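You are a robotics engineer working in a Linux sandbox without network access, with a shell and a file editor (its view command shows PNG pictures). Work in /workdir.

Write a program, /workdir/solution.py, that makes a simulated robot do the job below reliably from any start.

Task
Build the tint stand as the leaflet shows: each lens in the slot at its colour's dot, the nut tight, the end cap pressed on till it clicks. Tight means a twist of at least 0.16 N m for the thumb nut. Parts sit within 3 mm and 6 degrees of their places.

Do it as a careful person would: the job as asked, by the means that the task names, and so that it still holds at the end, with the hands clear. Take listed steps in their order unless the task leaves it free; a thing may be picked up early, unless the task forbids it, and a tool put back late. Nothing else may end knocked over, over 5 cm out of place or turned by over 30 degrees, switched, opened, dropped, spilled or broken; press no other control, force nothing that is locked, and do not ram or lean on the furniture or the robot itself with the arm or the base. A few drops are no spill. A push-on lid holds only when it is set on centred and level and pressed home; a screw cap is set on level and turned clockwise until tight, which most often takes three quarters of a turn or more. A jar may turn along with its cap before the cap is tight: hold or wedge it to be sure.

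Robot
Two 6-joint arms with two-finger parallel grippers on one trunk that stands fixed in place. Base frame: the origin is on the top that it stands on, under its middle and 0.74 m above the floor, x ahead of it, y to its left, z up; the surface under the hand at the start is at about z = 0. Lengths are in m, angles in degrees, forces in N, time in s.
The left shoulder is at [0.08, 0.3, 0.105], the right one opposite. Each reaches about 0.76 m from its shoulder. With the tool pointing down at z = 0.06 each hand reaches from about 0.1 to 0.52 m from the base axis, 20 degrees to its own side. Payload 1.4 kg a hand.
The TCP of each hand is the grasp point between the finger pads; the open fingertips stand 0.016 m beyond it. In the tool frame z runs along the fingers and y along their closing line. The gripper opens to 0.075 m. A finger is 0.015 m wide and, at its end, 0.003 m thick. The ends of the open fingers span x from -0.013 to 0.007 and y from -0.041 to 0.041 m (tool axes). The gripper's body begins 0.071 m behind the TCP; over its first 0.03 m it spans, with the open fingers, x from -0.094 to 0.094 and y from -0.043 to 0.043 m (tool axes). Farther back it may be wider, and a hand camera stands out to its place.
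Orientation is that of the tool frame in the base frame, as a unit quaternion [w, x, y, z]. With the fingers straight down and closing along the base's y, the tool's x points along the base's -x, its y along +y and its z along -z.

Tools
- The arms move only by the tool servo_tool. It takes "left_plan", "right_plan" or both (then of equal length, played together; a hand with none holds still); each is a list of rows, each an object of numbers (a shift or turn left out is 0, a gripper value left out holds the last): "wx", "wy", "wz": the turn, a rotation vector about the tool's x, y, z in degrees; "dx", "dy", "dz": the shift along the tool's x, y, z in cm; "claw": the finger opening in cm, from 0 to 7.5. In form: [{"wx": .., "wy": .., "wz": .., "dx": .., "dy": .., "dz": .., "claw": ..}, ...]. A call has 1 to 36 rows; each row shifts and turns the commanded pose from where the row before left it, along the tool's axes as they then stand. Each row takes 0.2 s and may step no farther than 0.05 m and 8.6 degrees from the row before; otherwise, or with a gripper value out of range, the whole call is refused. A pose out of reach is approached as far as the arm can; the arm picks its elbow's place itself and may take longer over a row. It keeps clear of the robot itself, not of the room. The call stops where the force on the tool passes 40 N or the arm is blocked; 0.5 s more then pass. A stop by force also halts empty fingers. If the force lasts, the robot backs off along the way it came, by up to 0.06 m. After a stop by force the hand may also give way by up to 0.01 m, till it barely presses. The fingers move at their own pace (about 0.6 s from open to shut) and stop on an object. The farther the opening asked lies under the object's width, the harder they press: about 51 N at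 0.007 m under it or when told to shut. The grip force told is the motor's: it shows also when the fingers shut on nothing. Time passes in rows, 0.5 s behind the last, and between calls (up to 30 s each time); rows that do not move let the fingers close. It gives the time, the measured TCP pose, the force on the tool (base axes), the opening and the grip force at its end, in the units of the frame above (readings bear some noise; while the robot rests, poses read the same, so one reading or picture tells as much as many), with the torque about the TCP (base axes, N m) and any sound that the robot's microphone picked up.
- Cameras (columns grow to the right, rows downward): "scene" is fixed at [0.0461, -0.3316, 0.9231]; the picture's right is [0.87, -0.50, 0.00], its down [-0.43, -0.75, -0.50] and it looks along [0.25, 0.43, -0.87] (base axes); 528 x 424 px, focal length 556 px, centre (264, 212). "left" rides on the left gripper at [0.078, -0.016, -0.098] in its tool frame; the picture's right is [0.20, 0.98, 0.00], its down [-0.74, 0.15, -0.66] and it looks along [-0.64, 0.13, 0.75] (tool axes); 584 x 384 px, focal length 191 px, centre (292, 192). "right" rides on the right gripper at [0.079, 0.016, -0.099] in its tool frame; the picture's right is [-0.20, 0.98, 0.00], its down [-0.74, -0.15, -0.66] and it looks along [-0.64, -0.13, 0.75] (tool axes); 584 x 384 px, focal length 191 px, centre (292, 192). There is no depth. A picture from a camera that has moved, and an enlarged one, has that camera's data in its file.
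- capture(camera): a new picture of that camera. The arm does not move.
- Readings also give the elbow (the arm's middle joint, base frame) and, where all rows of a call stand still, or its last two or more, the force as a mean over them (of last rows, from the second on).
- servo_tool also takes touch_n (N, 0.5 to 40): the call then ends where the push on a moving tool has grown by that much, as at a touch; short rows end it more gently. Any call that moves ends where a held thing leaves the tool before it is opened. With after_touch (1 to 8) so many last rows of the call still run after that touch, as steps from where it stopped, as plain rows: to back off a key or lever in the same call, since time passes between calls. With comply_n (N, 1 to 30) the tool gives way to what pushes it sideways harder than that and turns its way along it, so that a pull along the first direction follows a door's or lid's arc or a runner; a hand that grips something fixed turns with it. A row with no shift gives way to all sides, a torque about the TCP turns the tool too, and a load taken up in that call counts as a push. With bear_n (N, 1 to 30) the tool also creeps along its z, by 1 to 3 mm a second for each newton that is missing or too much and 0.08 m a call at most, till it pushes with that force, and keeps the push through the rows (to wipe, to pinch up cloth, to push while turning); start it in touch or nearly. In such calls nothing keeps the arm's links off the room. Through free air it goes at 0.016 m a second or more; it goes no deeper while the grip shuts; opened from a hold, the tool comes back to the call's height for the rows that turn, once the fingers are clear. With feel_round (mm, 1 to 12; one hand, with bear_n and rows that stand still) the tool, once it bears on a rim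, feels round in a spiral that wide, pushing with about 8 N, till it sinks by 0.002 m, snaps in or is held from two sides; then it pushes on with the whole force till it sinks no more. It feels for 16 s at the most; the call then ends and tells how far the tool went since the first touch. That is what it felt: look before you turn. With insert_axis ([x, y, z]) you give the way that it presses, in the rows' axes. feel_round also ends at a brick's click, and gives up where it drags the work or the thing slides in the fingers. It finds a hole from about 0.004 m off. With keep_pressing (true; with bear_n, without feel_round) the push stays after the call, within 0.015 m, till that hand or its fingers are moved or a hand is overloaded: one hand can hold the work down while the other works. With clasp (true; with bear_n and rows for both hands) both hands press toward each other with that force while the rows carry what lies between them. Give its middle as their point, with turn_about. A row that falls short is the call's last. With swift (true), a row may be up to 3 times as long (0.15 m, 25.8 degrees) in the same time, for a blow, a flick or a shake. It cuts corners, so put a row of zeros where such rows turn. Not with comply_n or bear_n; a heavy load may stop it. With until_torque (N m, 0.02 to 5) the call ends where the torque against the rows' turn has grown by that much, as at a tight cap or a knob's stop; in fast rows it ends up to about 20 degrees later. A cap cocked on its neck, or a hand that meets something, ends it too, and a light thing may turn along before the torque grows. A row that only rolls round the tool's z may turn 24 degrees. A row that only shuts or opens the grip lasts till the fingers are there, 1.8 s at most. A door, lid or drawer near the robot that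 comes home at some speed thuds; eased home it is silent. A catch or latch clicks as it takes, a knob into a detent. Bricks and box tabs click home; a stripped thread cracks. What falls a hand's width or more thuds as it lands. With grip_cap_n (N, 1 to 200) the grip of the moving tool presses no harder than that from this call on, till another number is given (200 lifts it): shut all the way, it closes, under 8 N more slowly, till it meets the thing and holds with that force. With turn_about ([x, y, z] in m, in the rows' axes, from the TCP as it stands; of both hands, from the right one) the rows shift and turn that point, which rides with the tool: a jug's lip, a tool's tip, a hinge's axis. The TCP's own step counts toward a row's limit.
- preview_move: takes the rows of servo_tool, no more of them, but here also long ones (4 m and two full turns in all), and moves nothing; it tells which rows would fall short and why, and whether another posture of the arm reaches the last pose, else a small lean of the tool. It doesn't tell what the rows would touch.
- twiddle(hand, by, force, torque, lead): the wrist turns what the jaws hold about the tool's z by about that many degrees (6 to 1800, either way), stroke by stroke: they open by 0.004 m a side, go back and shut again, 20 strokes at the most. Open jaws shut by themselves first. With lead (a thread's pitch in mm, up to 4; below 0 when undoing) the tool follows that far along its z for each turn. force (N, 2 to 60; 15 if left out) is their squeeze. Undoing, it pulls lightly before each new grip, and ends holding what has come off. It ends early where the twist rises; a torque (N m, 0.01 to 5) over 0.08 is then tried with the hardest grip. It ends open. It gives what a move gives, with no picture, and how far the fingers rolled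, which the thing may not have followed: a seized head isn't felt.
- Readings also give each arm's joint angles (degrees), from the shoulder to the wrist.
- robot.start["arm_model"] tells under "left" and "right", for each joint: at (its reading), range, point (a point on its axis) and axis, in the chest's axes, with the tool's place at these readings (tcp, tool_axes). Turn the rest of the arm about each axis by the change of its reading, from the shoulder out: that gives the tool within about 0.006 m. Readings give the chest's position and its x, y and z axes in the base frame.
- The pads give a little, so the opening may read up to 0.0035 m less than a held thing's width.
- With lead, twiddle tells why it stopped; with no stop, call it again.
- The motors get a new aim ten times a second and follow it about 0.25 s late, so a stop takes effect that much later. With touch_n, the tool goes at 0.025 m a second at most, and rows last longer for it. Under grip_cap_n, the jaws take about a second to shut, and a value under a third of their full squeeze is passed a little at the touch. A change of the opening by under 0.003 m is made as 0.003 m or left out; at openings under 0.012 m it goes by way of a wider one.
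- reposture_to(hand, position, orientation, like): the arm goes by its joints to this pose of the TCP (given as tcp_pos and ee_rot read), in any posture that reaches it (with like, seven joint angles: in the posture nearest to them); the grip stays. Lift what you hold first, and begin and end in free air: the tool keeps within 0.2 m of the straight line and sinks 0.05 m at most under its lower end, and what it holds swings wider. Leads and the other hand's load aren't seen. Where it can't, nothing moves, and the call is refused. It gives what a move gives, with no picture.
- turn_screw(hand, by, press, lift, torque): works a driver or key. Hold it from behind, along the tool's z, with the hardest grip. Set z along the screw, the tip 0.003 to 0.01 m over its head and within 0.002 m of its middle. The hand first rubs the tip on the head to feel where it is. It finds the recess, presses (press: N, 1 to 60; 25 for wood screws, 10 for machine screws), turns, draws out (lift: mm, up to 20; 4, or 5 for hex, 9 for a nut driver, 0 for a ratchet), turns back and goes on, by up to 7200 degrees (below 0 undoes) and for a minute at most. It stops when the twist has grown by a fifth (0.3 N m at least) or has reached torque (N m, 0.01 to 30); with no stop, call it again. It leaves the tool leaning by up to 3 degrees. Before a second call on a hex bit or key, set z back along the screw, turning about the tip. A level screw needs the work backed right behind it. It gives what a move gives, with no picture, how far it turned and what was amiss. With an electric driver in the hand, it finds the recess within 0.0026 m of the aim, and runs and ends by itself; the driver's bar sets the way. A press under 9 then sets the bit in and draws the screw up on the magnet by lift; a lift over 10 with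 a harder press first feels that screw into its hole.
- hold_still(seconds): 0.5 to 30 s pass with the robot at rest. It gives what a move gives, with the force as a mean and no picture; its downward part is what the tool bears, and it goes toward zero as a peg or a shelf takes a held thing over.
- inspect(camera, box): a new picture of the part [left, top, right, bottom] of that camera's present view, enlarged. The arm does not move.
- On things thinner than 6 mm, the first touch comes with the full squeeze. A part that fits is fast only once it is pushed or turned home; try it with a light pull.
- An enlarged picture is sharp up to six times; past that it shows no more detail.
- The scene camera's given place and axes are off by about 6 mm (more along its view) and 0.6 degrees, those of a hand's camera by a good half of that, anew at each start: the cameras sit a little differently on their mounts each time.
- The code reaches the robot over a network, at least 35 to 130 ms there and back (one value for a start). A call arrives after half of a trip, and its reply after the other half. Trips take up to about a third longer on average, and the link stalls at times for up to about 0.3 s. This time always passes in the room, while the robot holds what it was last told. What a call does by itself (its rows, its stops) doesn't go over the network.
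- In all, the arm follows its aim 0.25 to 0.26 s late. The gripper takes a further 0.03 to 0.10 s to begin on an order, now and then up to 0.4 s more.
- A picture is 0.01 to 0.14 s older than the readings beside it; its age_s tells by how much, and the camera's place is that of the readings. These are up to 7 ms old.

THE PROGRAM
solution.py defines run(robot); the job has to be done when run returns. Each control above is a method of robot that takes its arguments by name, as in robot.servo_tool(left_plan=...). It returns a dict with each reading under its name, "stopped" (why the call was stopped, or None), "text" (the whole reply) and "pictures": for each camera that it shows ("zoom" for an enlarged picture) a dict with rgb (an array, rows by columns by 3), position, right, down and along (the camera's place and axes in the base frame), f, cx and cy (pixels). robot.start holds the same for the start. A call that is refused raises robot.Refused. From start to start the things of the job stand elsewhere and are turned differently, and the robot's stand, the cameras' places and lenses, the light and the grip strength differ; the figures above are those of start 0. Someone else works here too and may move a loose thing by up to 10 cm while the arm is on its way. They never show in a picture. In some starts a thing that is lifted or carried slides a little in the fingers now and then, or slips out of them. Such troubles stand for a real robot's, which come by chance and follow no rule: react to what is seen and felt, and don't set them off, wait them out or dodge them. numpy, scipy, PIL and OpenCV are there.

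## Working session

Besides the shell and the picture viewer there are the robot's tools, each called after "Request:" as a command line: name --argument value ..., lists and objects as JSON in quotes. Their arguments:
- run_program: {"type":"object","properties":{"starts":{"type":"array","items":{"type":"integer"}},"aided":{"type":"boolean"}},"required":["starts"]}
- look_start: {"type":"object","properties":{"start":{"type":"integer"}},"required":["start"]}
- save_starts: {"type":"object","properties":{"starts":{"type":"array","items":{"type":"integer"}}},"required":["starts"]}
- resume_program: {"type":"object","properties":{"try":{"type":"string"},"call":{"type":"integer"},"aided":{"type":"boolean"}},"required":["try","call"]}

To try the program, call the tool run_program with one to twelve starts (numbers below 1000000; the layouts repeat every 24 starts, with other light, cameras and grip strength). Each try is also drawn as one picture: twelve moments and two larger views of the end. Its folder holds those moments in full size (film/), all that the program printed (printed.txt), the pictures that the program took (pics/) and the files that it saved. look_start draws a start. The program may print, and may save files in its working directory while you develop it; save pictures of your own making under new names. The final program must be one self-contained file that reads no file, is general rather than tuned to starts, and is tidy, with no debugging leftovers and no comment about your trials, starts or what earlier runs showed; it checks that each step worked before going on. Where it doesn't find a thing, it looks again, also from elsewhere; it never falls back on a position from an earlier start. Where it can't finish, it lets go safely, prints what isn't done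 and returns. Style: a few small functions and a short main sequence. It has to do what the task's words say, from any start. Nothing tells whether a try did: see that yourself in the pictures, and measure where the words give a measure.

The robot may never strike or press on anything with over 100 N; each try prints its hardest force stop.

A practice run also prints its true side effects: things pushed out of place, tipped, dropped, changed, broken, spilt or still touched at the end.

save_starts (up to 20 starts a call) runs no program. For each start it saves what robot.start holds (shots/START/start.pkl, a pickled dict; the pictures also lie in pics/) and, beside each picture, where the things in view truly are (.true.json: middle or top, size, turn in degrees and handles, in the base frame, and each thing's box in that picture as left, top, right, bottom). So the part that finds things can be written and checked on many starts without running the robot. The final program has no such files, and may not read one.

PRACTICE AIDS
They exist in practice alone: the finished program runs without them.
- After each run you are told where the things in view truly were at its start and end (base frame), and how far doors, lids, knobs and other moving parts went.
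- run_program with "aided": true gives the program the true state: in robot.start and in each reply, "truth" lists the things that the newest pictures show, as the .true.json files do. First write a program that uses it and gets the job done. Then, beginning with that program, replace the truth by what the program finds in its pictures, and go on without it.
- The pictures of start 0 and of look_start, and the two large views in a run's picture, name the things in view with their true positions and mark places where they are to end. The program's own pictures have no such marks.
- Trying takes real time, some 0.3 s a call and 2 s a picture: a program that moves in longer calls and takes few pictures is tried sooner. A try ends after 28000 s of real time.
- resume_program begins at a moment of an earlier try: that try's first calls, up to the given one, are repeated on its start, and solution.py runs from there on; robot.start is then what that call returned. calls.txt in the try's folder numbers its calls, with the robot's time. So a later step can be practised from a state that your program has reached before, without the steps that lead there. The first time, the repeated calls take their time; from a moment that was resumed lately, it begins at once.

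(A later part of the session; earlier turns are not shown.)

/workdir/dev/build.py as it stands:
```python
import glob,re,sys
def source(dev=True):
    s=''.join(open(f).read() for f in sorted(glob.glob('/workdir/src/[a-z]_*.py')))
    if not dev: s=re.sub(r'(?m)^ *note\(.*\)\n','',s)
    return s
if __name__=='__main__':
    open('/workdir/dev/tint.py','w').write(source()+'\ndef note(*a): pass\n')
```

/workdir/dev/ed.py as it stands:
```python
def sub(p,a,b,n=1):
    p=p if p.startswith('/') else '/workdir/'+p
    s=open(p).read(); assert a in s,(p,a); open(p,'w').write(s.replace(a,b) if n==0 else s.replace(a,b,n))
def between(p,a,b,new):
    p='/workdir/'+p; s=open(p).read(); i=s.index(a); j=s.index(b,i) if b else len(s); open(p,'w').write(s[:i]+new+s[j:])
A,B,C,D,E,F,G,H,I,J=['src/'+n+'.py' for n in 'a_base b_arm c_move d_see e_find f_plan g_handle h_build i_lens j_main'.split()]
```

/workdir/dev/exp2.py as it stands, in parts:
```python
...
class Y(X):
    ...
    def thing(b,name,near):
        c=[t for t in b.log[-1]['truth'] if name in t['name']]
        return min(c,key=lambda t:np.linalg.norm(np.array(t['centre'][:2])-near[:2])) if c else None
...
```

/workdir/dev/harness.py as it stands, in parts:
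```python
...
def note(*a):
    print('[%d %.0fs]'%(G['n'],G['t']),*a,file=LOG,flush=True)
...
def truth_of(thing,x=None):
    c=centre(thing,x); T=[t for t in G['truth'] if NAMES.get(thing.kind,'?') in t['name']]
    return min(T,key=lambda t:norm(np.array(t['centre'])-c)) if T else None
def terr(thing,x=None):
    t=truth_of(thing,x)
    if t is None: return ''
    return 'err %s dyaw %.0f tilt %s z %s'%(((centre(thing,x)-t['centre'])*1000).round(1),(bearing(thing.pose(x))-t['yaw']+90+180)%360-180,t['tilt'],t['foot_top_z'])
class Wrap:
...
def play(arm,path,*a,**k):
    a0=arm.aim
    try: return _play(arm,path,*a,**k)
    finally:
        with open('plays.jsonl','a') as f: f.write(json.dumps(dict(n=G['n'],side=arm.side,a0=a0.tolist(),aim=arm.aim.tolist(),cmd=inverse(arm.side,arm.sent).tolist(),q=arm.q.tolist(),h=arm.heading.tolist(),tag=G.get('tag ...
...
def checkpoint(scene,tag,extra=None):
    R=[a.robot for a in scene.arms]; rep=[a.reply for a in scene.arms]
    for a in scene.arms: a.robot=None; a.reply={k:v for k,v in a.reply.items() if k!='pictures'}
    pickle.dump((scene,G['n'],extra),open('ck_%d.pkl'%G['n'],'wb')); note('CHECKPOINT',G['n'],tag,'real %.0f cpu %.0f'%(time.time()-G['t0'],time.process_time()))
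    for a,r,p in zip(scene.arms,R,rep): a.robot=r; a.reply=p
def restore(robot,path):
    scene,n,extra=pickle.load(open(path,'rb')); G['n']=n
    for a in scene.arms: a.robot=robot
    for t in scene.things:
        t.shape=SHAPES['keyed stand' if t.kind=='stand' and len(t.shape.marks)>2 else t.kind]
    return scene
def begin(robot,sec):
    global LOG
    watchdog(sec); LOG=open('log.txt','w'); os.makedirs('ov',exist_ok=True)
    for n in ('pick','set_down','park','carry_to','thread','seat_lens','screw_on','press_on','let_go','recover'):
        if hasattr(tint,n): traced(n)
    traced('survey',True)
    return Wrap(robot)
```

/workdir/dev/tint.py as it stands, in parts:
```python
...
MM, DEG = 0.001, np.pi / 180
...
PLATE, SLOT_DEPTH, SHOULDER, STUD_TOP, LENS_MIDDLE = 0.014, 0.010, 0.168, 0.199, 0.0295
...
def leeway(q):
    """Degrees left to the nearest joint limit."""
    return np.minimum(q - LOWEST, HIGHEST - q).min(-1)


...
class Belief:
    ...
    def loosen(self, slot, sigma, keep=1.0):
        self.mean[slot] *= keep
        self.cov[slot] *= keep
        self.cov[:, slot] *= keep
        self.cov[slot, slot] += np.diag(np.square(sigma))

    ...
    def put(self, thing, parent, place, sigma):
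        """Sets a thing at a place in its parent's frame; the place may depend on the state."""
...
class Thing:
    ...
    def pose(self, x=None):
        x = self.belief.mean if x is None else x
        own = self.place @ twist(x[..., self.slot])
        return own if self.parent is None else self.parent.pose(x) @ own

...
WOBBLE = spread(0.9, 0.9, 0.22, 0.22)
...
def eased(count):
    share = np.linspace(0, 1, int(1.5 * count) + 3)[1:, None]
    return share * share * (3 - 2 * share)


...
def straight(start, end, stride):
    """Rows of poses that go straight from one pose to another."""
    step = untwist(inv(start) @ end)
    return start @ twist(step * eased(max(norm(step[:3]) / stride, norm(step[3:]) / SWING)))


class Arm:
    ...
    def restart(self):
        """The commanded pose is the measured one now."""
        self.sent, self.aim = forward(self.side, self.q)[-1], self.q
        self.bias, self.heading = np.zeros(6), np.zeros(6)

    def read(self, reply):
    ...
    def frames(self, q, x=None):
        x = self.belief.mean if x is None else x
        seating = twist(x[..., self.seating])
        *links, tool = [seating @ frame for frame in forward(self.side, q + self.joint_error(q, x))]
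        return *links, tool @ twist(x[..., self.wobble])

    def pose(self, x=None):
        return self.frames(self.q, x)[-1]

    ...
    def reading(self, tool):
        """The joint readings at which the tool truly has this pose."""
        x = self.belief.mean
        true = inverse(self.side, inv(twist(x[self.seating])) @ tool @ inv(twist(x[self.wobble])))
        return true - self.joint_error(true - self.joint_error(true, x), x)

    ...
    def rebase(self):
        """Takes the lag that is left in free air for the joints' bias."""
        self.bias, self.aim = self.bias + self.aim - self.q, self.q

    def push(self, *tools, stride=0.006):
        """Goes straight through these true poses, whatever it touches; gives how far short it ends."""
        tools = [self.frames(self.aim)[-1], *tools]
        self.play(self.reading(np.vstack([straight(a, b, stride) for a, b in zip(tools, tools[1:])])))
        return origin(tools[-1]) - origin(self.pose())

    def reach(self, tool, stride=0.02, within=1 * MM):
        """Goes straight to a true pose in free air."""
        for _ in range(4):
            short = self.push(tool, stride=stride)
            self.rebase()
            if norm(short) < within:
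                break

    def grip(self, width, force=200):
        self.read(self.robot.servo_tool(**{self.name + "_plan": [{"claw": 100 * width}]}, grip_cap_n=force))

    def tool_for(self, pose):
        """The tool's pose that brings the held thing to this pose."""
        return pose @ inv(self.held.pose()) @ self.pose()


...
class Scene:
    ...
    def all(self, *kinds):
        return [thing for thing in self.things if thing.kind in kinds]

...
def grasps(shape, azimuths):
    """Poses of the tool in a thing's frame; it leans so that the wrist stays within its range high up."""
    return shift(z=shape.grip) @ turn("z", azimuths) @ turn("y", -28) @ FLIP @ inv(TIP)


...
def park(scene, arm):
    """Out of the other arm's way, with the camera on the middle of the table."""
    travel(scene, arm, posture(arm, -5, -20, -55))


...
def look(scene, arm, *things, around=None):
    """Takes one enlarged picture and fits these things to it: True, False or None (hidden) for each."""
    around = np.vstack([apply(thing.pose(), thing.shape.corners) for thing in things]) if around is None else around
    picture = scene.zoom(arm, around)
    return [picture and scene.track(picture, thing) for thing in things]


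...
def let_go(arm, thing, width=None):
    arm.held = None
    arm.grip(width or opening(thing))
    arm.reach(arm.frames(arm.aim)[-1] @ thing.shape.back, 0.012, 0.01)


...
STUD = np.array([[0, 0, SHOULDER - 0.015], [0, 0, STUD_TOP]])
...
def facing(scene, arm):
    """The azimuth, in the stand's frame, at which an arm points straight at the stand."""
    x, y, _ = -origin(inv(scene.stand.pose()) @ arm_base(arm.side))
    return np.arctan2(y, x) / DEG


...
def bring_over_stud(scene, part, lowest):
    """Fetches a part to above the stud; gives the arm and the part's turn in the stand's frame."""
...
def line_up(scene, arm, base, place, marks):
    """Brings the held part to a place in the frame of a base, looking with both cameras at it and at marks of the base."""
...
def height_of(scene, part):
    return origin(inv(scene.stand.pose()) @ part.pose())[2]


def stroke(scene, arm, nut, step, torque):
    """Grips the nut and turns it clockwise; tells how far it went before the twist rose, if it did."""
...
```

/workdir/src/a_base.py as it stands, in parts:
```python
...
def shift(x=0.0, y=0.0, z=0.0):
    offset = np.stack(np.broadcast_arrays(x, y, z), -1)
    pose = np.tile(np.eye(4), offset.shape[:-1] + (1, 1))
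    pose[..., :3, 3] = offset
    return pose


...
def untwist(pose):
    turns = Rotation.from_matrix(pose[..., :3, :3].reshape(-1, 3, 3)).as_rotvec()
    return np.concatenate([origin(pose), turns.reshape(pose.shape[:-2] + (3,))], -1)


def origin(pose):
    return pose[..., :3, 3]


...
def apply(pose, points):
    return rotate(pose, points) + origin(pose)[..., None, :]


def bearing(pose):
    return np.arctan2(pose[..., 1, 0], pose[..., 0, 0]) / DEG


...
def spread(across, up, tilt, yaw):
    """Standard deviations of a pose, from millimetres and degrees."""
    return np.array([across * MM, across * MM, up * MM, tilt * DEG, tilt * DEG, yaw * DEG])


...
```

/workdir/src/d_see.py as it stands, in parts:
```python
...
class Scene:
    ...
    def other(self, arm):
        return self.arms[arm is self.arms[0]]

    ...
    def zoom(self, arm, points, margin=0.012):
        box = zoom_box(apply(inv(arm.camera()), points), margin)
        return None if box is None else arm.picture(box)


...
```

```bash
cd /workdir; cat solution.py; echo ------; cat runs/042_start11/solution.py; ls runs | tail -15; cat dev/mot.py | head -30; cat dev/vis.py
```

```text
import sys; sys.path.insert(0,'/workdir/dev')
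from harness import *
def run(robot):
    robot=begin(robot,1500); G['raw']=1
    scene=restore(robot,'/workdir/runs/033_start11/ck_357.pkl')
    for a in scene.arms: tint.park(scene,a)
    nut=scene.all('nut')[0]; stand=scene.stand
    arm,turned=bring_over_stud(scene,nut,.17); checkpoint(scene,'over',turned)
    place=shift(z=STUD_TOP+.004)@turned
    def peek(t):
        scene.belief.loosen(arm.wobble,2*WOBBLE)
        note(t,'before',origin(inv(stand.pose())@nut.pose())*1000)
        around=np.r_[apply(stand.pose(),STUD),apply(nut.pose(),nut.shape.corners)]
        for eye in (arm,scene.other(arm)):
            look(scene,eye,stand,nut,around=around); note(t,eye.name,origin(inv(stand.pose())@nut.pose())*1000)
    for k in range(3):
        line_up(scene,arm,stand,place,STUD); peek('hover')
        short=arm.push(arm.tool_for(stand.pose()@place),arm.tool_for(stand.pose()@shift(z=-.004)@place),stride=.004); note('short',short*1000); peek('touch')
        short=arm.push(arm.tool_for(stand.pose()@shift(z=-.01)@place),stride=.004); note('short',short*1000); peek('down')
        if short[2]>-.0016: break
        arm.push(arm.tool_for(stand.pose()@place))
------
import sys; sys.path.insert(0,'/workdir/dev')
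from harness import *
def lenses(robot):
    scene=restore(robot,'/workdir/runs/033_start11/ck_226.pkl')
    for a in scene.arms: tint.park(scene,a)
    name_lenses(scene)
    tier=scene.all('large tier')[0]
    for c in ('blue','teal','green','yellow','pink','purple','orange','red'):
        lens=[l for l in scene.all('lens') if l.colour==c][0]
        try: tint.seat_lens(scene,lens,tier); checkpoint(scene,c)
        except Trouble as e:
            if 'no pose' not in str(e): raise
def top(robot):
    scene=restore(robot,'/workdir/runs/033_start11/ck_357.pkl')
    for a in scene.arms: tint.park(scene,a)
    nut=scene.all('nut')[0]; stand=scene.stand; tier=scene.all('small tier')[0]
    arm,turned=lower_onto_stud(scene,nut,.17,0)
    def say(t):
        r=arm.reply; h=arm.name
        note(t,'F',r[h+'_wrist_force'],'M',r[h+'_ft_torque'],arm.width,r['stopped'])
    def yaw():
        scene.zoom(scene.other(arm),apply(stand.pose(),STUD),.1); return truth_of(stand) and truth_of(stand)['yaw']
    touch_down(arm,stand.pose()@shift(z=.179)@turned); say('touched %.4f'%height_of(scene,nut))
    arm.grip(.04); arm.held=None
    scene.belief.put(nut,stand,shift(z=.177),spread(.3,3,1,0)); look(scene,arm,nut); note(height_of(scene,nut))
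    for k in range(32):
        t=stroke(scene,arm,nut,4,.2)
        if k<2 or k%3==0 or t is not None: look(scene,arm,nut); note('H',height_of(scene,nut))
        if t is not None and height_of(scene,nut)<.172: break
    note('yaw',yaw())
    for tq in (.2,.25,.3):
        stroke(scene,arm,nut,1.5,tq); look(scene,arm,nut); note('H',height_of(scene,nut),'yaw',yaw())
    let_go(arm,nut); tint.park(scene,arm); checkpoint(scene,'nut')
    cap=scene.all('cap')[0]
    arm,turned=bring_over_stud(scene,cap,.186)
    line_up(scene,arm,stand,shift(z=STUD_TOP+.004)@turned,STUD)
    for z in np.arange(.197,.165,-.003):
        short=arm.push(arm.tool_for(stand.pose()@shift(z=z)@turned),stride=.003); say('z %.3f short %s'%(z,short*1000))
        if 'click' in arm.reply['text'] or arm.reply[arm.name+'_wrist_force'][2]>27: break
    arm.push(arm.tool_for(stand.pose()@shift(z=.186)@turned))
    let_go(arm,cap); scene.belief.put(cap,stand,shift(z=.187),spread(.3,3,1,0))
    for a in scene.arms: look(scene,a,cap); note('H',height_of(scene,cap))
    tint.park(scene,arm); checkpoint(scene,'end')
def run(robot):
    t=robot.start['time']; robot=begin(robot,1500)
    (lenses if t<450 else top)(robot)
034_start11
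035_start11
036_start11
037_start0
037_start8
037_start9
038_start8
038_start9
039_start9
040_start11
041_start11
042_start11
043_start11
044_start11
045_start11
from kin import *
import pickle
np.set_printoptions(precision=4,suppress=True,linewidth=170)
class Bot:
    def __init__(s,robot):
        s.robot=robot; s.r=robot.start; s.log=[]
        s.cmd={h:read_pose(s.r,h) for h in SIDE}
    def T(s,h): return read_pose(s.r,h)
    def q(s,h): return joints(s.r,h)
    def rows(s,h,poses,claw=None):
        out=[];T=s.cmd[h]
        for P in poses:
            D=inv(T)@P; w=deg(logr(D[:3,:3])); d=D[:3,3]*100
            row=dict(zip(['wx','wy','wz','dx','dy','dz'],map(float,np.r_[w,d])))
            if claw is not None: row['claw']=claw*100
            out.append(row);T=P
        return out
    def play(s,h,poses,claw=None,**kw):
        for i in range(0,len(poses),36):
            part=poses[i:i+36]
            s.r=s.robot.servo_tool(**{h+'_plan':s.rows(h,part,claw)},**kw)
            if s.r['stopped'] or 'out of reach' in s.r['text']:
                print('  STOP',s.r['stopped'],[l for l in s.r['text'].split('\n') if 'reach' in l])
                s.cmd[h]=s.T(h)
                if 'limit' in str(s.r['stopped']) or 'blocked' in str(s.r['stopped']): raise RuntimeError('hit')
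                return False
            s.cmd[h]=part[-1]
        return True
    def line(s,h,T,step=0.04,turn=8,**kw):
        A=s.cmd[h]; w=logr(A[:3,:3].T@T[:3,:3]); d=T[:3,3]-A[:3,3]
from kin import *
import cv2
def pix(p,Xc): return Xc[...,:2]/np.maximum(Xc[...,2:],1e-4)*p['f']+[p['cx']-0.5,p['cy']-0.5]
def apply(T,X): return np.asarray(X)@T[:3,:3].T+T[:3,3]
def circle(r,z,n=48,c=(0,0),a0=0,a1=360):
    a=rad(a0+(a1-a0)*(np.arange(n)+0.5)/n)
    return np.c_[c[0]+r*np.cos(a),c[1]+r*np.sin(a),np.full(n,z),-np.sin(a),np.cos(a),np.zeros(n)]
def segment(A,B,n):
    A=np.array(A,float);B=np.array(B,float);t=(np.arange(n)+1)/(n+1)
    return np.c_[A+(B-A)*t[:,None],np.tile(unit(B-A),(n,1))]
def moved(T,E): return np.c_[apply(T,E[:,:3]),E[:,3:6]@T[:3,:3].T]
def image(p,blur=0.8):
    k=('img',blur)
    if k not in p: p[k]=cv2.GaussianBlur(p['rgb'].astype(np.float32),(0,0),blur)
    return p[k]
def sample(img,U):
    s=U.shape[:-1]; U=U.reshape(-1,2).astype(np.float32); n=len(U)
    U=np.r_[U,np.zeros((-n%512,2),np.float32)].reshape(-1,512,2)
    out=cv2.remap(img,U,None,cv2.INTER_LINEAR,borderMode=cv2.BORDER_REPLICATE)
    return out.reshape((-1,)+img.shape[2:])[:n].reshape(s+img.shape[2:])
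def normals(p,Ec):
    u=pix(p,Ec[:,:3]); t=pix(p,Ec[:,:3]+1e-5*Ec[:,3:6])-u
    t/=np.linalg.norm(t,axis=1,keepdims=True)+1e-12
    return u,np.c_[t[:,1],-t[:,0]]
def find_edges(p,u,n,reach):
    s=np.arange(-reach-1,reach+1.01,0.5)
    t=np.c_[-n[:,1],n[:,0]]
    img=image(p)
    prof=sum(sample(img,u[:,None]+s[None,:,None]*n[:,None]+k*t[:,None]) for k in(-1,0,1))/3
    g=np.linalg.norm(prof[:,2:]-prof[:,:-2],axis=2); s=s[1:-1]
    peak=(g[:,1:-1]>=g[:,:-2])&(g[:,1:-1]>g[:,2:])
    score=np.where(peak,np.sqrt(g[:,1:-1])*np.exp(-0.5*(s[1:-1]/reach)**2),0)
    j=score.argmax(1)+1; i=np.arange(len(u))
    a,b,c=g[i,j-1],g[i,j],g[i,j+1]
    d=s[j]+0.25*(a-c)/np.minimum(a-2*b+c,-1e-6)
    H,W=img.shape[:2]
    ok=(score.max(1)>0)&(u[:,0]>2)&(u[:,0]<W-3)&(u[:,1]>2)&(u[:,1]<H-3)
    return np.where(ok,d,0),np.where(ok,b,0)
def overlay(p,Ec,scale=2,col=(0,255,0),img=None):
    if img is None: img=cv2.resize(p['rgb'],None,fx=scale,fy=scale,interpolation=cv2.INTER_CUBIC)
    for u in pix(p,Ec[:,:3]):
        if np.all(abs(u)<5000): cv2.circle(img,tuple(((u+.5)*scale-.5).round().astype(int).tolist()),1,col,-1)
    return img
def sheet(imgs,n,path,sc=1):
    h=max(i.shape[0] for i in imgs);w=max(i.shape[1] for i in imgs)
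    S=np.zeros((h*((len(imgs)+n-1)//n),w*n,3),np.uint8)
    for k,i in enumerate(imgs): S[h*(k//n):h*(k//n)+i.shape[0],w*(k%n):w*(k%n)+i.shape[1]]=i
    if sc!=1: S=cv2.resize(S,None,fx=sc,fy=sc,interpolation=cv2.INTER_AREA)
    cv2.imwrite(path,S[...,::-1])
```

View /workdir/start0/pics/000_scene.png

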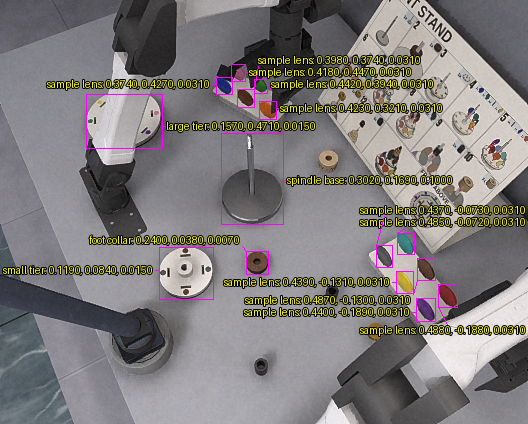

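```bash
cd /workdir; grep -l feel_round runs/*/solution.py; grep -v '  fit' runs/045_start11/log.txt | cut -c1-170 | head -70; ls runs/045_start11
```

```text
[357 0s] park left
[358 635s] park right
[359 639s] pick right nut
[371 663s] CHECKPOINT 371 over real 21 cpu 1
[373 663s] line up [-1.9  0.3  5.5 -0.8  0.6  0.1]
[379 670s] line up [ 0.4  0.9  0.4  0.1  0.3 -0.1]
[383 678s] hover before [  0.4777  -0.7352 203.5837]
[384 678s] hover right [  0.6025   0.5364 203.9789]
[385 678s] hover left [  0.3368   0.1109 203.4722]
[386 681s] short [-0.5949 -0.0067 -0.4953]
[386 681s] touch before [  0.1485   0.5264 199.483 ]
[387 681s] touch right [ -0.7167   1.2009 199.5003]
[388 681s] touch left [  0.2828  -0.415  199.1093]
[389 683s] short [-0.1993 -0.5145 -3.6164]
[389 683s] down before [ -0.5887   0.393  196.6592]
[390 683s] down right [ -1.1365   1.3886 196.7052]
[391 683s] down left [ -0.3435   0.1282 196.3213]
[394 686s] line up [ 1.2  0.3  0.9  0.3 -0.4  0. ]
[398 693s] hover before [ -0.2469   0.4006 203.8814]
[399 693s] hover right [ -0.176    1.3163 203.1885]
[400 693s] hover left [  0.3151   0.6645 203.7597]
[401 696s] short [0.8332 1.38   0.3624]
[401 696s] touch before [  1.2299  -1.1502 198.62  ]
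[402 696s] touch right [  1.0481  -0.11   198.6271]
[403 696s] touch left [  1.5644  -0.9688 198.5262]
[404 699s] short [ 0.8642  1.4564 -4.4466]
[404 699s] down before [  1.1364  -1.0389 197.4797]
[405 699s] down right [  1.1911  -0.4051 197.4904]
[406 699s] down left [  1.5732  -0.9469 198.2752]
[409 702s] line up [ 0.4  0.6 -1.6 -0.1  0.3 -0.1]
[413 709s] hover before [  0.4038   0.8728 202.9785]
[414 709s] hover right [ -1.4544   0.9184 203.7122]
[415 709s] hover left [ -1.7357   0.3415 203.1982]
[416 712s] short [ 1.2395  0.8367 -0.3647]
[416 712s] touch before [  0.5014  -1.4211 199.3608]
[417 712s] touch right [  0.727   -0.9131 199.3616]
[418 712s] touch left [  1.6388  -2.421  198.6163]
[419 714s] short [ 1.5145  2.1846 -4.4323]
[419 714s] down before [  1.6319  -1.9622 197.4547]
[420 714s] down right [  1.204   -1.5221 197.4708]
[421 714s] down left [  1.8049  -2.4204 198.3201]
calls.txt
ck_371.pkl
film
film.png
log.txt
ov
pics
plays.jsonl
printed.txt
solution.py
```

```bash
cd /workdir; cat > solution.py <<'EOF'
import sys; sys.path.insert(0,'/workdir/dev')
from harness import *
def run(robot):
    robot=begin(robot,1500)
    scene,turned=restore(robot,'/workdir/runs/045_start11/ck_371.pkl'),pickle.load(open('/workdir/runs/045_start11/ck_371.pkl','rb'))[2]
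    nut=scene.all('nut')[0]; stand=scene.stand; arm=nut.parent
    def peek(t):
        scene.belief.loosen(arm.wobble,2*WOBBLE)
        note(t,'before',origin(inv(stand.pose())@nut.pose())*1000)
        around=np.r_[apply(stand.pose(),STUD),apply(nut.pose(),nut.shape.corners)]
        for eye in (arm,scene.other(arm)):
            look(scene,eye,stand,nut,around=around)
        note(t,(untwist(inv(stand.pose())@nut.pose()@inv(turned))*np.repeat([1000,1/DEG],3)).round(1))
    for k,(dx,dy) in enumerate([(0,0),(.002,0),(0,-.002),(-.0015,.0015)]):
        place=shift(dx,dy,STUD_TOP+.004)@turned
        line_up(scene,arm,stand,place,STUD); peek('hover')
        short=arm.push(arm.tool_for(stand.pose()@place),arm.tool_for(stand.pose()@shift(z=-.004)@place),stride=.004); note('short',short*1000)
        axis=-(inv(arm.pose())@stand.pose())[:3,2]
        arm.read(robot.servo_tool(**{arm.name+'_plan':[{}]*3},bear_n=6,feel_round=4,insert_axis=axis.tolist()))
        note(arm.reply['text']); arm.restart(); peek('felt')
        h=height_of(scene,nut)
        arm.push(arm.tool_for(stand.pose()@shift(z=.2)@turned),arm.tool_for(stand.pose()@shift(z=.207)@turned))
EOF
python3 dev/build.py; tail -5 runs/045_start11/calls.txt; grep -n -E '^ *(36[89]|37[0-2])\b' runs/045_start11/calls.txt | cut -c1-150
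```

```text
418 712.3 s inspect
419 714.5 s servo_tool
420 714.6 s inspect
421 715.0 s inspect
422 717.3 s servo_tool
368:368 653.6 s servo_tool
369:369 656.0 s servo_tool
370:370 656.1 s inspect
371:371 662.6 s servo_tool
372:372 662.7 s inspect
```

Request:
resume_program --try "045_start11" --call 371 --aided true

```text
start 11: the program ran to its end; ended at 770 s after 56 calls; force stops 0; side effects: ts nut is still touched; picture: runs/046_start11/film.png
truly, at the start (base frame, m): spindle base middle [0.198, -0.064, 0.1], turned 13.0 degrees; foot collar middle [0.562, -0.278, 0.007], turned 144.0 degrees; sample lens middle [0.447, -0.359, 0.031], turned -90.0 degrees; sample lens middle [0.422, 0.254, 0.031], turned -103.0 degrees; sample lens middle [0.399, -0.301, 0.031], turned -90.0 degrees; sample lens middle [0.482, 0.299, 0.031], turned -103.0 degrees; sample lens middle [0.447, -0.243, 0.031], turned -90.0 degrees; sample lens middle [0.449, 0.367, 0.031], turned -103.0 degrees; sample lens middle [0.399, -0.359, 0.031], turned -90.0 degrees; sample lens middle [0.496, 0.356, 0.031], turned -103.0 degrees; large tier middle [0.216, 0.155, 0.015], turned -27.0 degrees; sample lens middle [0.399, -0.243, 0.031], turned -90.0 degrees; sample lens middle [0.436, 0.31, 0.031], turned -103.0 degrees; sample lens middle [0.469, 0.243, 0.031], turned -103.0 degrees; sample lens middle [0.447, -0.301, 0.031], turned -90.0 degrees; small tier middle [0.23, -0.33, 0.015], turned -124.0 degrees
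truly, at the end (base frame, m): spindle base middle [0.223, 0.005, 0.1], turned 14.0 degrees; sample lens middle [0.447, -0.359, 0.031], turned -90.0 degrees; sample lens middle [0.422, 0.254, 0.031], turned -103.0 degrees; sample lens middle [0.399, -0.301, 0.031], turned -90.0 degrees; sample lens middle [0.482, 0.299, 0.031], turned -103.0 degrees; sample lens middle [0.447, -0.243, 0.031], turned -90.0 degrees; sample lens middle [0.399, -0.359, 0.031], turned -90.0 degrees; sample lens middle [0.496, 0.356, 0.031], turned -103.0 degrees; large tier middle [0.224, 0.006, 0.043], turned 14.0 degrees; sample lens middle [0.399, -0.243, 0.031], turned -90.0 degrees; sample lens middle [0.469, 0.243, 0.031], turned -103.0 degrees; sample lens middle [0.447, -0.301, 0.031], turned -90.0 degrees; small tier middle [0.223, 0.005, 0.101], turned 9.0 degrees; tier spacer middle [0.223, 0.006, 0.13], turned -142.0 degrees; name drum middle [0.223, 0.005, 0.157], turned -16.0 degrees; thumb nut middle [0.222, 0.004, 0.213], turned 37.0 degrees
```

```bash
cd /workdir; grep -v '  fit' runs/046_start11/log.txt | grep -v -E 'joint angles|elbow|chest|^left_|ee_rot|^time' | cut -c1-260 | head -90
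```

```text
[373 0s] line up [-1.9  0.3  5.5 -0.9  0.5  0.1]
[379 670s] line up [ 1.8  1.   1.1  0.3 -0.2 -0.3]
[383 677s] hover before [ -1.0728   1.7481 205.4895]
[385 677s] hover [ -1.4   2.  205.5   0.1   0.5  -0.2]
[386 680s] short [-0.0101  0.343   0.6814]
[387 687s] time: 687.4
right_tcp_pos: [0.2221, 0.0039, 0.1999]
right_wrist_force: [0.4, 1.2, 5.0]
right_mean force: [-0.6, -0.57, 6.6]
right_ft_torque: [-0.04, -0.03, 0.01]
right_grip_width: 0.026
right_finger_force: 53.6
right joints allow a turn about the tool's z of: [120.0, -120.0]
the right tool went since the first touch: [-0.0002, 0.0025, -0.0212]
stopped in row 3 (right hand): it sank and bears again, or is held from two sides; the commanded pose is now the measured one
[387 687s] felt before [ -2.1881   1.2108 176.9652]
[389 687s] felt [ -1.8   1.5 176.7   0.8  -0.2   0.4]
[392 692s] line up [ 0.9  1.9  2.4  0.2  0.2 -0.1]
[395 697s] hover before [  2.3151   0.5136 202.7692]
[397 697s] hover [  1.9   0.5 202.3   0.1  -0.    0.1]
[398 700s] short [0.4055 2.4144 0.8375]
[399 714s] time: 714.2
right_tcp_pos: [0.2215, 0.004, 0.1997]
right_wrist_force: [1.8, 3.2, 5.9]
right_mean force: [-0.38, -1.16, 7.4]
right_ft_torque: [-0.24, 0.18, 0.01]
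right_grip_width: 0.026
right_finger_force: 53.2
right joints allow a turn about the tool's z of: [120.0, -120.0]
the right tool went since the first touch: [0.0009, 0.0058, -0.021]
stopped in row 3 (right hand): it sank and bears again, or is held from two sides; the commanded pose is now the measured one
[399 714s] felt before [ -2.4865   0.5061 176.8243]
[401 714s] felt [ -1.7   1.3 176.8   0.7   1.3   0.6]
[404 719s] line up [ 0.6 -2.   2.9 -0.6  0.4 -0.2]
[407 724s] hover before [ -0.019   -1.9504 203.4064]
[409 724s] hover [ -0.3  -2.  202.9   0.   -0.1  -0.1]
[410 727s] short [0.4738 0.4941 0.6071]
[411 743s] time: 743.0
right_tcp_pos: [0.2231, 0.0029, 0.1994]
right_wrist_force: [1.1, 2.9, 6.0]
right_mean force: [-0.79, -1.06, 7.63]
right_ft_torque: [-0.43, 0.01, -0.05]
right_grip_width: 0.026
right_finger_force: 53.8
right joints allow a turn about the tool's z of: [120.0, -120.0]
the right tool went since the first touch: [0.004, 0.002, -0.0213]
stopped in row 3 (right hand): it sank and bears again, or is held from two sides; the commanded pose is now the measured one
[411 743s] felt before [ -0.8618   2.418  176.7989]
[413 743s] felt [  2.1  -0.4 177.2   0.1  -0.    1.7]
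[416 748s] line up [-0.7 -1.2  2.6  0.1 -0.2 -0.2]
[420 755s] hover before [ -2.4693   1.6679 204.8621]
[422 755s] hover [ -2.6   2.6 204.3   0.7   0.1  -0.5]
[423 758s] short [0.4647 0.6822 0.0404]
[424 766s] time: 765.7
right_tcp_pos: [0.2215, 0.0038, 0.1995]
right_wrist_force: [0.7, 0.9, 4.0]
right_mean force: [-0.29, 0.0, 6.79]
right_ft_torque: [0.13, -0.04, 0.02]
right_grip_width: 0.026
right_finger_force: 53.5
right joints allow a turn about the tool's z of: [120.0, -120.0]
the right tool went since the first touch: [0.0013, -0.0013, -0.0211]
stopped in row 3 (right hand): it sank and bears again, or is held from two sides; the commanded pose is now the measured one
[424 766s] felt before [ -0.6499   1.001  177.667 ]
[426 766s] felt [ -0.4   0.3 178.    0.2  -0.1   0.6]
```

```bash
cd /workdir; python3 - <<'EOF'
import sys; sys.path.insert(0,'dev')
from ed import *
sub(C,'''    def grip(self, width''','''    def feel_down(self, force, seek):
        """Presses straight down, seeking a hole within so many millimetres, until the hand sinks no more."""
        options = dict(bear_n=force, feel_round=seek, insert_axis=(-self.pose()[2, :3]).tolist())
        self.read(self.robot.servo_tool(**{self.name + "_plan": [{}] * 3}, **options))
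        self.restart()

    def grip(self, width''')
EOF
python3 dev/build.py
cat > solution.py <<'EOF'
import sys; sys.path.insert(0,'/workdir/dev')
from harness import *
def run(robot):
    robot=begin(robot,1500)
    scene,turned=restore(robot,'/workdir/runs/045_start11/ck_371.pkl'),pickle.load(open('/workdir/runs/045_start11/ck_371.pkl','rb'))[2]
    nut=scene.all('nut')[0]; stand=scene.stand; arm=nut.parent
    def say(t):
        r=arm.reply; h=arm.name
        note(t,'F',r[h+'_wrist_force'],'M',r[h+'_ft_torque'],arm.width,r['stopped'])
    def yaw():
        scene.zoom(scene.other(arm),apply(stand.pose(),STUD),.1); return truth_of(stand) and (truth_of(stand)['yaw'], truth_of(stand)['centre'], truth_of(nut) and truth_of(nut)['foot_top_z'],truth_of(nut) and truth_of(nut)['yaw'])
    place=shift(0,0,STUD_TOP+.004)@turned
    line_up(scene,arm,stand,place,STUD)
    arm.push(arm.tool_for(stand.pose()@shift(z=-.003)@place),stride=.004)
    arm.feel_down(6,4); say('felt %.4f'%height_of(scene,nut))
    arm.grip(.04); arm.held=None
    scene.belief.put(nut,stand,shift(z=.177),spread(.3,3,1,0)); look(scene,arm,nut); note(height_of(scene,nut),yaw())
    checkpoint(scene,'on')
    for k in range(32):
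        t=stroke(scene,arm,nut,4,.2)
        if k<2 or k%3==0 or t is not None: look(scene,arm,nut); note('H',height_of(scene,nut),yaw())
        if height_of(scene,nut)<.1715: checkpoint(scene,'near')
        if t is not None and height_of(scene,nut)<.172: break
    for tq in (.2,.25,.3):
        stroke(scene,arm,nut,1.5,tq); look(scene,arm,nut); note('H',height_of(scene,nut),'yaw',yaw())
    let_go(arm,nut); tint.park(scene,arm); checkpoint(scene,'nut')
    cap=scene.all('cap')[0]
    arm,turned=bring_over_stud(scene,cap,.186)
    checkpoint(scene,'cap over',turned)
    line_up(scene,arm,stand,shift(z=STUD_TOP+.004)@turned,STUD)
    arm.push(arm.tool_for(stand.pose()@shift(z=STUD_TOP+.001)@turned),stride=.004)
    for f in 6,14,22,30:
        arm.feel_down(f,4); say('felt %d %.4f'%(f,height_of(scene,cap))); note(arm.reply['text'][-300:])
        if 'click' in arm.reply['text']: break
    arm.push(arm.tool_for(stand.pose()@shift(z=.186)@turned))
    let_go(arm,cap); scene.belief.put(cap,stand,shift(z=.187),spread(.3,3,1,0))
    for a in scene.arms: look(scene,a,cap); note('H',height_of(scene,cap))
    tint.park(scene,arm); checkpoint(scene,'end')
EOF
```

```text
(no output)
```

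Request:
resume_program --try "045_start11" --call 371 --aided true

```text
start 11: the program crashed; ended at 1116 s after 149 calls; force stops 0; side effects: none; picture: runs/047_start11/film.png
truly, at the start (base frame, m): spindle base middle [0.198, -0.064, 0.1], turned 13.0 degrees; foot collar middle [0.562, -0.278, 0.007], turned 144.0 degrees; sample lens middle [0.447, -0.359, 0.031], turned -90.0 degrees; sample lens middle [0.422, 0.254, 0.031], turned -103.0 degrees; sample lens middle [0.399, -0.301, 0.031], turned -90.0 degrees; sample lens middle [0.482, 0.299, 0.031], turned -103.0 degrees; sample lens middle [0.447, -0.243, 0.031], turned -90.0 degrees; sample lens middle [0.449, 0.367, 0.031], turned -103.0 degrees; sample lens middle [0.399, -0.359, 0.031], turned -90.0 degrees; sample lens middle [0.496, 0.356, 0.031], turned -103.0 degrees; large tier middle [0.216, 0.155, 0.015], turned -27.0 degrees; sample lens middle [0.399, -0.243, 0.031], turned -90.0 degrees; sample lens middle [0.436, 0.31, 0.031], turned -103.0 degrees; sample lens middle [0.469, 0.243, 0.031], turned -103.0 degrees; sample lens middle [0.447, -0.301, 0.031], turned -90.0 degrees; small tier middle [0.23, -0.33, 0.015], turned -124.0 degrees
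truly, at the end (base frame, m): spindle base middle [0.222, 0.004, 0.1], turned 11.0 degrees; sample lens middle [0.447, -0.359, 0.031], turned -90.0 degrees; sample lens middle [0.422, 0.254, 0.031], turned -103.0 degrees; sample lens middle [0.399, -0.301, 0.031], turned -90.0 degrees; sample lens middle [0.482, 0.299, 0.031], turned -103.0 degrees; sample lens middle [0.449, 0.367, 0.031], turned -103.0 degrees; sample lens middle [0.399, -0.359, 0.031], turned -90.0 degrees; sample lens middle [0.496, 0.356, 0.031], turned -103.0 degrees; large tier middle [0.222, 0.004, 0.043], turned 11.0 degrees; sample lens middle [0.399, -0.243, 0.031], turned -90.0 degrees; sample lens middle [0.436, 0.31, 0.031], turned -103.0 degrees; sample lens middle [0.469, 0.243, 0.031], turned -103.0 degrees; sample lens middle [0.447, -0.301, 0.031], turned -90.0 degrees; small tier middle [0.222, 0.004, 0.101], turned 6.0 degrees; tier spacer middle [0.222, 0.004, 0.13], turned -145.0 degrees; name drum middle [0.222, 0.004, 0.157], turned -16.0 degrees
Traceback (most recent call last):
  File "solution.py", line 26, in run
    let_go(arm,nut); tint.park(scene,arm); checkpoint(scene,'nut')
    ~~~~~~^^^^^^^^^
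  File "/workdir/dev/tint.py", line 1150, in let_go
    arm.reach(arm.frames(arm.aim)[-1] @ thing.shape.back, 0.012, 0.01)
    ~~~~~~~~~^^^^^^^^^^^^^^^^^^^^^^^^^^^^^^^^^^^^^^^^^^^^^^^^^^^^^^^^^
  File "/workdir/dev/tint.py", line 524, in reach
    short = self.push(tool, stride=stride)
  File "/workdir/dev/tint.py", line 518, in push
    self.play(self.reading(np.vstack([straight(a, b, stride) for a, b in zip(tools, tools[1:])])))
    ~~~~~~~~~^^^^^^^^^^^^^^^^^^^^^^^^^^^^^^^^^^^^^^^^^^^^^^^^^^^^^^^^^^^^^^^^^^^^^^^^^^^^^^^^^^^^^
  File "/workdir/dev/harness.py", line 54, in play
    try: return _play(arm,path,*a,**k)
                ~~~~~^^^^^^^^^^^^^^^^^
  File "/workdir/dev/tint.py", line 507, in play
    raise Trouble(f"the {self.name} arm was stopped: {stopped or 'out of reach'}")
tint.Trouble: the right arm was stopped: out of reach
```

```bash
cd /workdir; grep -v '  fit' runs/047_start11/log.txt | grep -v -E 'joint angles|elbow|chest|^left_|ee_rot|^time' | cut -c1-230 | head -130; tail -5 runs/047_start11/printed.txt
```

```text
[373 0s] line up [-1.1  0.3  5.2 -0.1  0.6 -0.2]
[379 670s] line up [-0.7  0.6 -1.  -0.4  0.2 -0. ]
[385 685s] felt 0.1769 F [1.3, 3.2, 5.8] M [-0.06, -0.01, 0.0] 0.026 stopped in row 3 (right hand): it sank and bears again, or is held from two sides; the commanded pose is now the measured one
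[388 687s] 0.17809683052324266 (13.0, [0.223, 0.005, 0.1], None, None)
[388 687s] CHECKPOINT 388 on real 38 cpu 2
[391 701s] stroke False 107.38334893551028 0.0274 [-0.19, 0.03, 0.1] [-0.9, -4.2, -0.2]
[394 702s] H 0.17848985402635553 (13.0, [0.223, 0.005, 0.1], None, None)
[397 719s] stroke False 106.9944849395524 0.0276 [-0.21, 0.08, 0.08] [-0.2, -3.8, 0.0]
[400 721s] H 0.17852736666602625 (13.0, [0.223, 0.005, 0.1], None, None)
[403 737s] stroke False 107.96134649234621 0.026 [0.1, 0.2, 0.08] [0.1, -4.8, 1.0]
[407 755s] stroke False 108.18736765511065 0.0278 [0.09, 0.31, 0.09] [0.3, -5.0, -0.7]
[410 757s] H 0.17790065460936297 (13.0, [0.223, 0.005, 0.1], None, None)
[413 772s] stroke False 107.38762530347579 0.0262 [-0.2, 0.16, 0.1] [0.2, 1.6, 7.0]
[417 789s] stroke False 108.23741719848641 0.0276 [0.2, 0.33, 0.08] [1.4, -5.0, 0.3]
[421 808s] stroke False 107.63487893425251 0.0272 [0.11, -0.01, 0.05] [-0.9, -5.4, 0.3]
[424 810s] H 0.1767267731316912 (13.0, [0.223, 0.005, 0.1], None, None)
[427 826s] stroke False 107.64473862890425 0.026 [0.07, 0.25, 0.1] [0.1, -5.2, 0.3]
[431 844s] stroke False 108.0209108093372 0.0278 [-0.03, 0.31, 0.08] [0.7, -4.1, 1.3]
[435 861s] stroke False 106.94565250292663 0.0264 [0.16, -0.05, 0.06] [-2.7, -5.0, 0.4]
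[438 863s] H 0.1756959594278667 (13.0, [0.223, 0.005, 0.1], None, None)
[441 879s] stroke False 108.76941814000288 0.0276 [0.33, 0.35, 0.06] [1.5, -4.6, -7.7]
[445 897s] stroke False 108.36445484812546 0.0274 [0.17, 0.22, 0.09] [0.9, -5.3, -0.3]
[449 917s] stroke False 107.91407943692046 0.026 [0.1, 0.23, 0.09] [0.6, -5.6, -0.3]
[452 918s] H 0.17417288394643074 (11.0, [0.222, 0.004, 0.1], None, None)
[455 936s] stroke False 108.5983172183379 0.0278 [0.41, 0.22, 0.1] [0.2, -7.1, -1.0]
[459 953s] stroke False 107.53126153257816 0.026 [0.2, 0.05, 0.12] [-0.9, -4.9, 0.3]
[463 971s] stroke False 108.59530578306457 0.0276 [0.52, 0.18, 0.08] [0.7, -7.4, 0.2]
[466 973s] H 0.17274918591497057 (11.0, [0.222, 0.004, 0.1], None, None)
[469 990s] stroke False 107.99072715954695 0.026 [0.54, -0.04, 0.05] [-0.3, -8.2, -3.7]
[473 1008s] stroke False 107.95707958432162 0.0276 [0.26, 0.32, 0.09] [-0.1, -6.4, 0.1]
[477 1024s] stroke False 108.07377711373758 0.027 [0.26, 0.12, 0.06] [-1.5, -5.8, -0.6]
[480 1025s] H 0.17149411126873684 (11.0, [0.222, 0.004, 0.1], None, None)
[480 1025s] CHECKPOINT 480 near real 442 cpu 5
[483 1042s] stroke False 107.87484353571193 0.026 [0.24, 0.33, 0.06] [-0.5, -5.7, -1.4]
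[484 1044s] CHECKPOINT 484 near real 466 cpu 5
[487 1060s] stroke False 108.15079815983357 0.0278 [0.66, 0.11, 0.05] [-0.1, -6.8, 0.5]
[488 1062s] CHECKPOINT 488 near real 487 cpu 5
[491 1077s] stroke False 108.77638047948935 0.026 [0.5, -0.01, 0.1] [-1.3, -7.7, -1.2]
[494 1079s] H 0.17032341781993496 (11.0, [0.222, 0.004, 0.1], None, None)
[494 1079s] CHECKPOINT 494 near real 515 cpu 5
[497 1093s] stop time: 1092.8
right_tcp_pos: [0.2202, 0.0034, 0.1924]
right_wrist_force: [-0.2, -0.7, -0.3]
right_ft_torque: [0.06, 0.12, -0.16]
right_grip_width: 0.0276
right_finger_force: 54.0
right joints allow a turn about the tool's z of: [120.0, -120.0]
stopped in row 15 (right hand): the torque grew by the amount asked; the commanded pose is now the measured one
[497 1093s] stroke True 57.09762856659972 0.0276 [0.06, 0.12, -0.16] [-0.2, -0.7, -0.3]
[500 1094s] H 0.1700664836356481 (11.0, [0.222, 0.004, 0.1], None, None)
[500 1094s] CHECKPOINT 500 near real 534 cpu 6
[503 1100s] stop time: 1099.9
right_tcp_pos: [0.2254, 0.0022, 0.1919]
right_wrist_force: [-4.2, -3.8, 0.0]
right_ft_torque: [0.15, -0.24, -0.19]
right_grip_width: 0.0276
right_finger_force: 53.3
right joints allow a turn about the tool's z of: [190.0, -60.0]
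stopped in row 3 (right hand): the torque grew by the amount asked; the commanded pose is now the measured one
[503 1100s] stroke True 2.331468304031191 0.0276 [0.15, -0.24, -0.19] [-4.2, -3.8, 0.0]
[506 1101s] H 0.17047284904463617 yaw (11.0, [0.222, 0.004, 0.1], None, None)
[509 1106s] stop time: 1105.5
right_tcp_pos: [0.2249, 0.0024, 0.1919]
right_wrist_force: [-4.0, -4.4, -0.6]
right_ft_torque: [0.15, -0.2, -0.24]
right_grip_width: 0.0276
right_finger_force: 54.2
right joints allow a turn about the tool's z of: [190.0, -60.0]
stopped in row 3 (right hand): the torque grew by the amount asked; the commanded pose is now the measured one
[509 1106s] stroke True 2.3198173331197243 0.0276 [0.15, -0.2, -0.24] [-4.0, -4.4, -0.6]
[512 1107s] H 0.17064464240063498 yaw (11.0, [0.222, 0.004, 0.1], None, None)
[515 1111s] stop time: 1111.1
right_tcp_pos: [0.2243, 0.0023, 0.1927]
right_wrist_force: [-4.2, -4.6, -0.9]
right_ft_torque: [0.19, -0.21, -0.19]
right_grip_width: 0.0272
right_finger_force: 54.2
right joints allow a turn about the tool's z of: [180.0, -60.0]
stopped in row 4 (right hand): the torque grew by the amount asked; the commanded pose is now the measured one
[515 1111s] stroke True 2.6277626705558994 0.0272 [0.19, -0.21, -0.19] [-4.2, -4.6, -0.9]
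[518 1112s] H 0.17075672568950553 yaw (11.0, [0.222, 0.004, 0.1], None, None)
[520 1116s] stop time: 1116.0
right_tcp_pos: [0.2349, -0.021, 0.2367]
right_wrist_force: [-0.3, 0.8, 0.3]
right_ft_torque: [-0.01, -0.04, -0.04]
right_grip_width: 0.0542
right_finger_force: 0.1
right hand out of reach, approached as far as the arm can: row 8 (row 8: joint 4 at its end (1 is at the shoulder); short by 0.007 m and 0.0 degrees)
right joints allow a turn about the tool's z of: [10.0, -50.0]
    try: return _play(arm,path,*a,**k)
                ~~~~~^^^^^^^^^^^^^^^^^
  File "/workdir/dev/tint.py", line 507, in play
    raise Trouble(f"the {self.name} arm was stopped: {stopped or 'out of reach'}")
tint.Trouble: the right arm was stopped: out of reach
```

```bash
cd /workdir; python3 - <<'EOF'
import sys; sys.path.insert(0,'dev')
from ed import *
sub(G,'''    arm.reach(arm.frames(arm.aim)[-1] @ thing.shape.back, 0.012, 0.01)''','''    way = straight(arm.frames(arm.aim)[-1], arm.frames(arm.aim)[-1] @ thing.shape.back, 0.012)
    arm.reach(way[np.argmin(np.r_[leeway(arm.reading(way[1:])) > 2, False])], 0.012, 0.01)''')
EOF
python3 dev/build.py
cat > solution.py <<'EOF'
import sys; sys.path.insert(0,'/workdir/dev')
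from harness import *
def run(robot):
    robot=begin(robot,1500)
    scene=restore(robot,'/workdir/runs/047_start11/ck_494.pkl')
    nut=scene.all('nut')[0]; stand=scene.stand; arm=scene.arms[1]
    def say(t):
        r=arm.reply; h=arm.name
        note(t,'F',r[h+'_wrist_force'],'M',r[h+'_ft_torque'],arm.width,r['stopped'])
    def yaw():
        scene.zoom(scene.other(arm),apply(stand.pose(),STUD),.1); return truth_of(stand) and (truth_of(stand)['yaw'], truth_of(stand)['centre'])
    azimuths = facing(scene, arm) + np.arange(54, -55, -3)
    tools = scene.stand.pose() @ shift(z=.17) @ grasps(nut.shape, azimuths)
    behind = -bearing(arm.pose() @ inv(tools[0]))
    arm.play(arm.reading(scene.stand.pose() @ shift(z=.17) @ grasps(nut.shape, azimuths[0] - behind * (1 - eased(abs(behind) / 7)[:, 0]))))
    arm.rebase(); arm.grip(0); start=arm.pose()
    q=arm.reading(tools)
    arm.play(q[1:13]); say('36 deg: %.1f'%-bearing(arm.pose() @ inv(start)))
    for k in range(13,30):
        arm.play(q[k:k+1],rest=3); say('%d deg: %.1f'%(3*k,-bearing(arm.pose() @ inv(start))))
        if k>17: note(yaw())
        if arm.reply['right_ft_torque'][2]>.8: break
    arm.grip(.04); say('open')
    let_go(arm,nut); tint.park(scene,arm); checkpoint(scene,'nut')
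    cap=scene.all('cap')[0]
    arm,turned=bring_over_stud(scene,cap,.186)
    checkpoint(scene,'cap over',turned)
    line_up(scene,arm,stand,shift(z=STUD_TOP+.004)@turned,STUD)
    arm.push(arm.tool_for(stand.pose()@shift(z=STUD_TOP+.001)@turned),stride=.004)
    for f in 6,14,22,30:
        arm.feel_down(f,4); say('felt %d %.4f'%(f,height_of(scene,cap))); note(arm.reply['text'][-300:])
        if 'click' in arm.reply['text']: break
    let_go(arm,cap); scene.belief.put(cap,stand,shift(z=.187),spread(.3,3,1,0))
    for a in scene.arms: look(scene,a,cap); note('H',height_of(scene,cap))
    tint.park(scene,arm); checkpoint(scene,'end')
EOF
```

```text
(no output)
```

Request:
resume_program --try "047_start11" --call 494 --aided true

```text
start 11: the program ran to its end; ended at 1229 s after 68 calls; force stops 0; side effects: none; picture: runs/048_start11/film.png
truly, at the start (base frame, m): spindle base middle [0.198, -0.064, 0.1], turned 13.0 degrees; foot collar middle [0.562, -0.278, 0.007], turned 144.0 degrees; sample lens middle [0.447, -0.359, 0.031], turned -90.0 degrees; sample lens middle [0.422, 0.254, 0.031], turned -103.0 degrees; sample lens middle [0.399, -0.301, 0.031], turned -90.0 degrees; sample lens middle [0.482, 0.299, 0.031], turned -103.0 degrees; sample lens middle [0.447, -0.243, 0.031], turned -90.0 degrees; sample lens middle [0.449, 0.367, 0.031], turned -103.0 degrees; sample lens middle [0.399, -0.359, 0.031], turned -90.0 degrees; sample lens middle [0.496, 0.356, 0.031], turned -103.0 degrees; large tier middle [0.216, 0.155, 0.015], turned -27.0 degrees; sample lens middle [0.399, -0.243, 0.031], turned -90.0 degrees; sample lens middle [0.436, 0.31, 0.031], turned -103.0 degrees; sample lens middle [0.469, 0.243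, 0.031], turned -103.0 degrees; sample lens middle [0.447, -0.301, 0.031], turned -90.0 degrees; small tier middle [0.23, -0.33, 0.015], turned -124.0 degrees
truly, at the end (base frame, m): spindle base middle [0.221, 0.004, 0.1], turned 10.0 degrees; sample lens middle [0.447, -0.359, 0.031], turned -90.0 degrees; sample lens middle [0.422, 0.254, 0.031], turned -103.0 degrees; sample lens middle [0.399, -0.301, 0.031], turned -90.0 degrees; sample lens middle [0.482, 0.299, 0.031], turned -103.0 degrees; sample lens middle [0.447, -0.243, 0.031], turned -90.0 degrees; sample lens middle [0.449, 0.367, 0.031], turned -103.0 degrees; sample lens middle [0.399, -0.359, 0.031], turned -90.0 degrees; sample lens middle [0.496, 0.356, 0.031], turned -103.0 degrees; large tier middle [0.221, 0.004, 0.043], turned 11.0 degrees; sample lens middle [0.399, -0.243, 0.031], turned -90.0 degrees; sample lens middle [0.436, 0.31, 0.031], turned -103.0 degrees; sample lens middle [0.469, 0.243, 0.031], turned -103.0 degrees; sample lens middle [0.447, -0.301, 0.031], turned -90.0 degrees; small tier middle [0.221, 0.004, 0.101], turned 5.0 degrees; tier spacer middle [0.221, 0.004, 0.13], turned -146.0 degrees
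```

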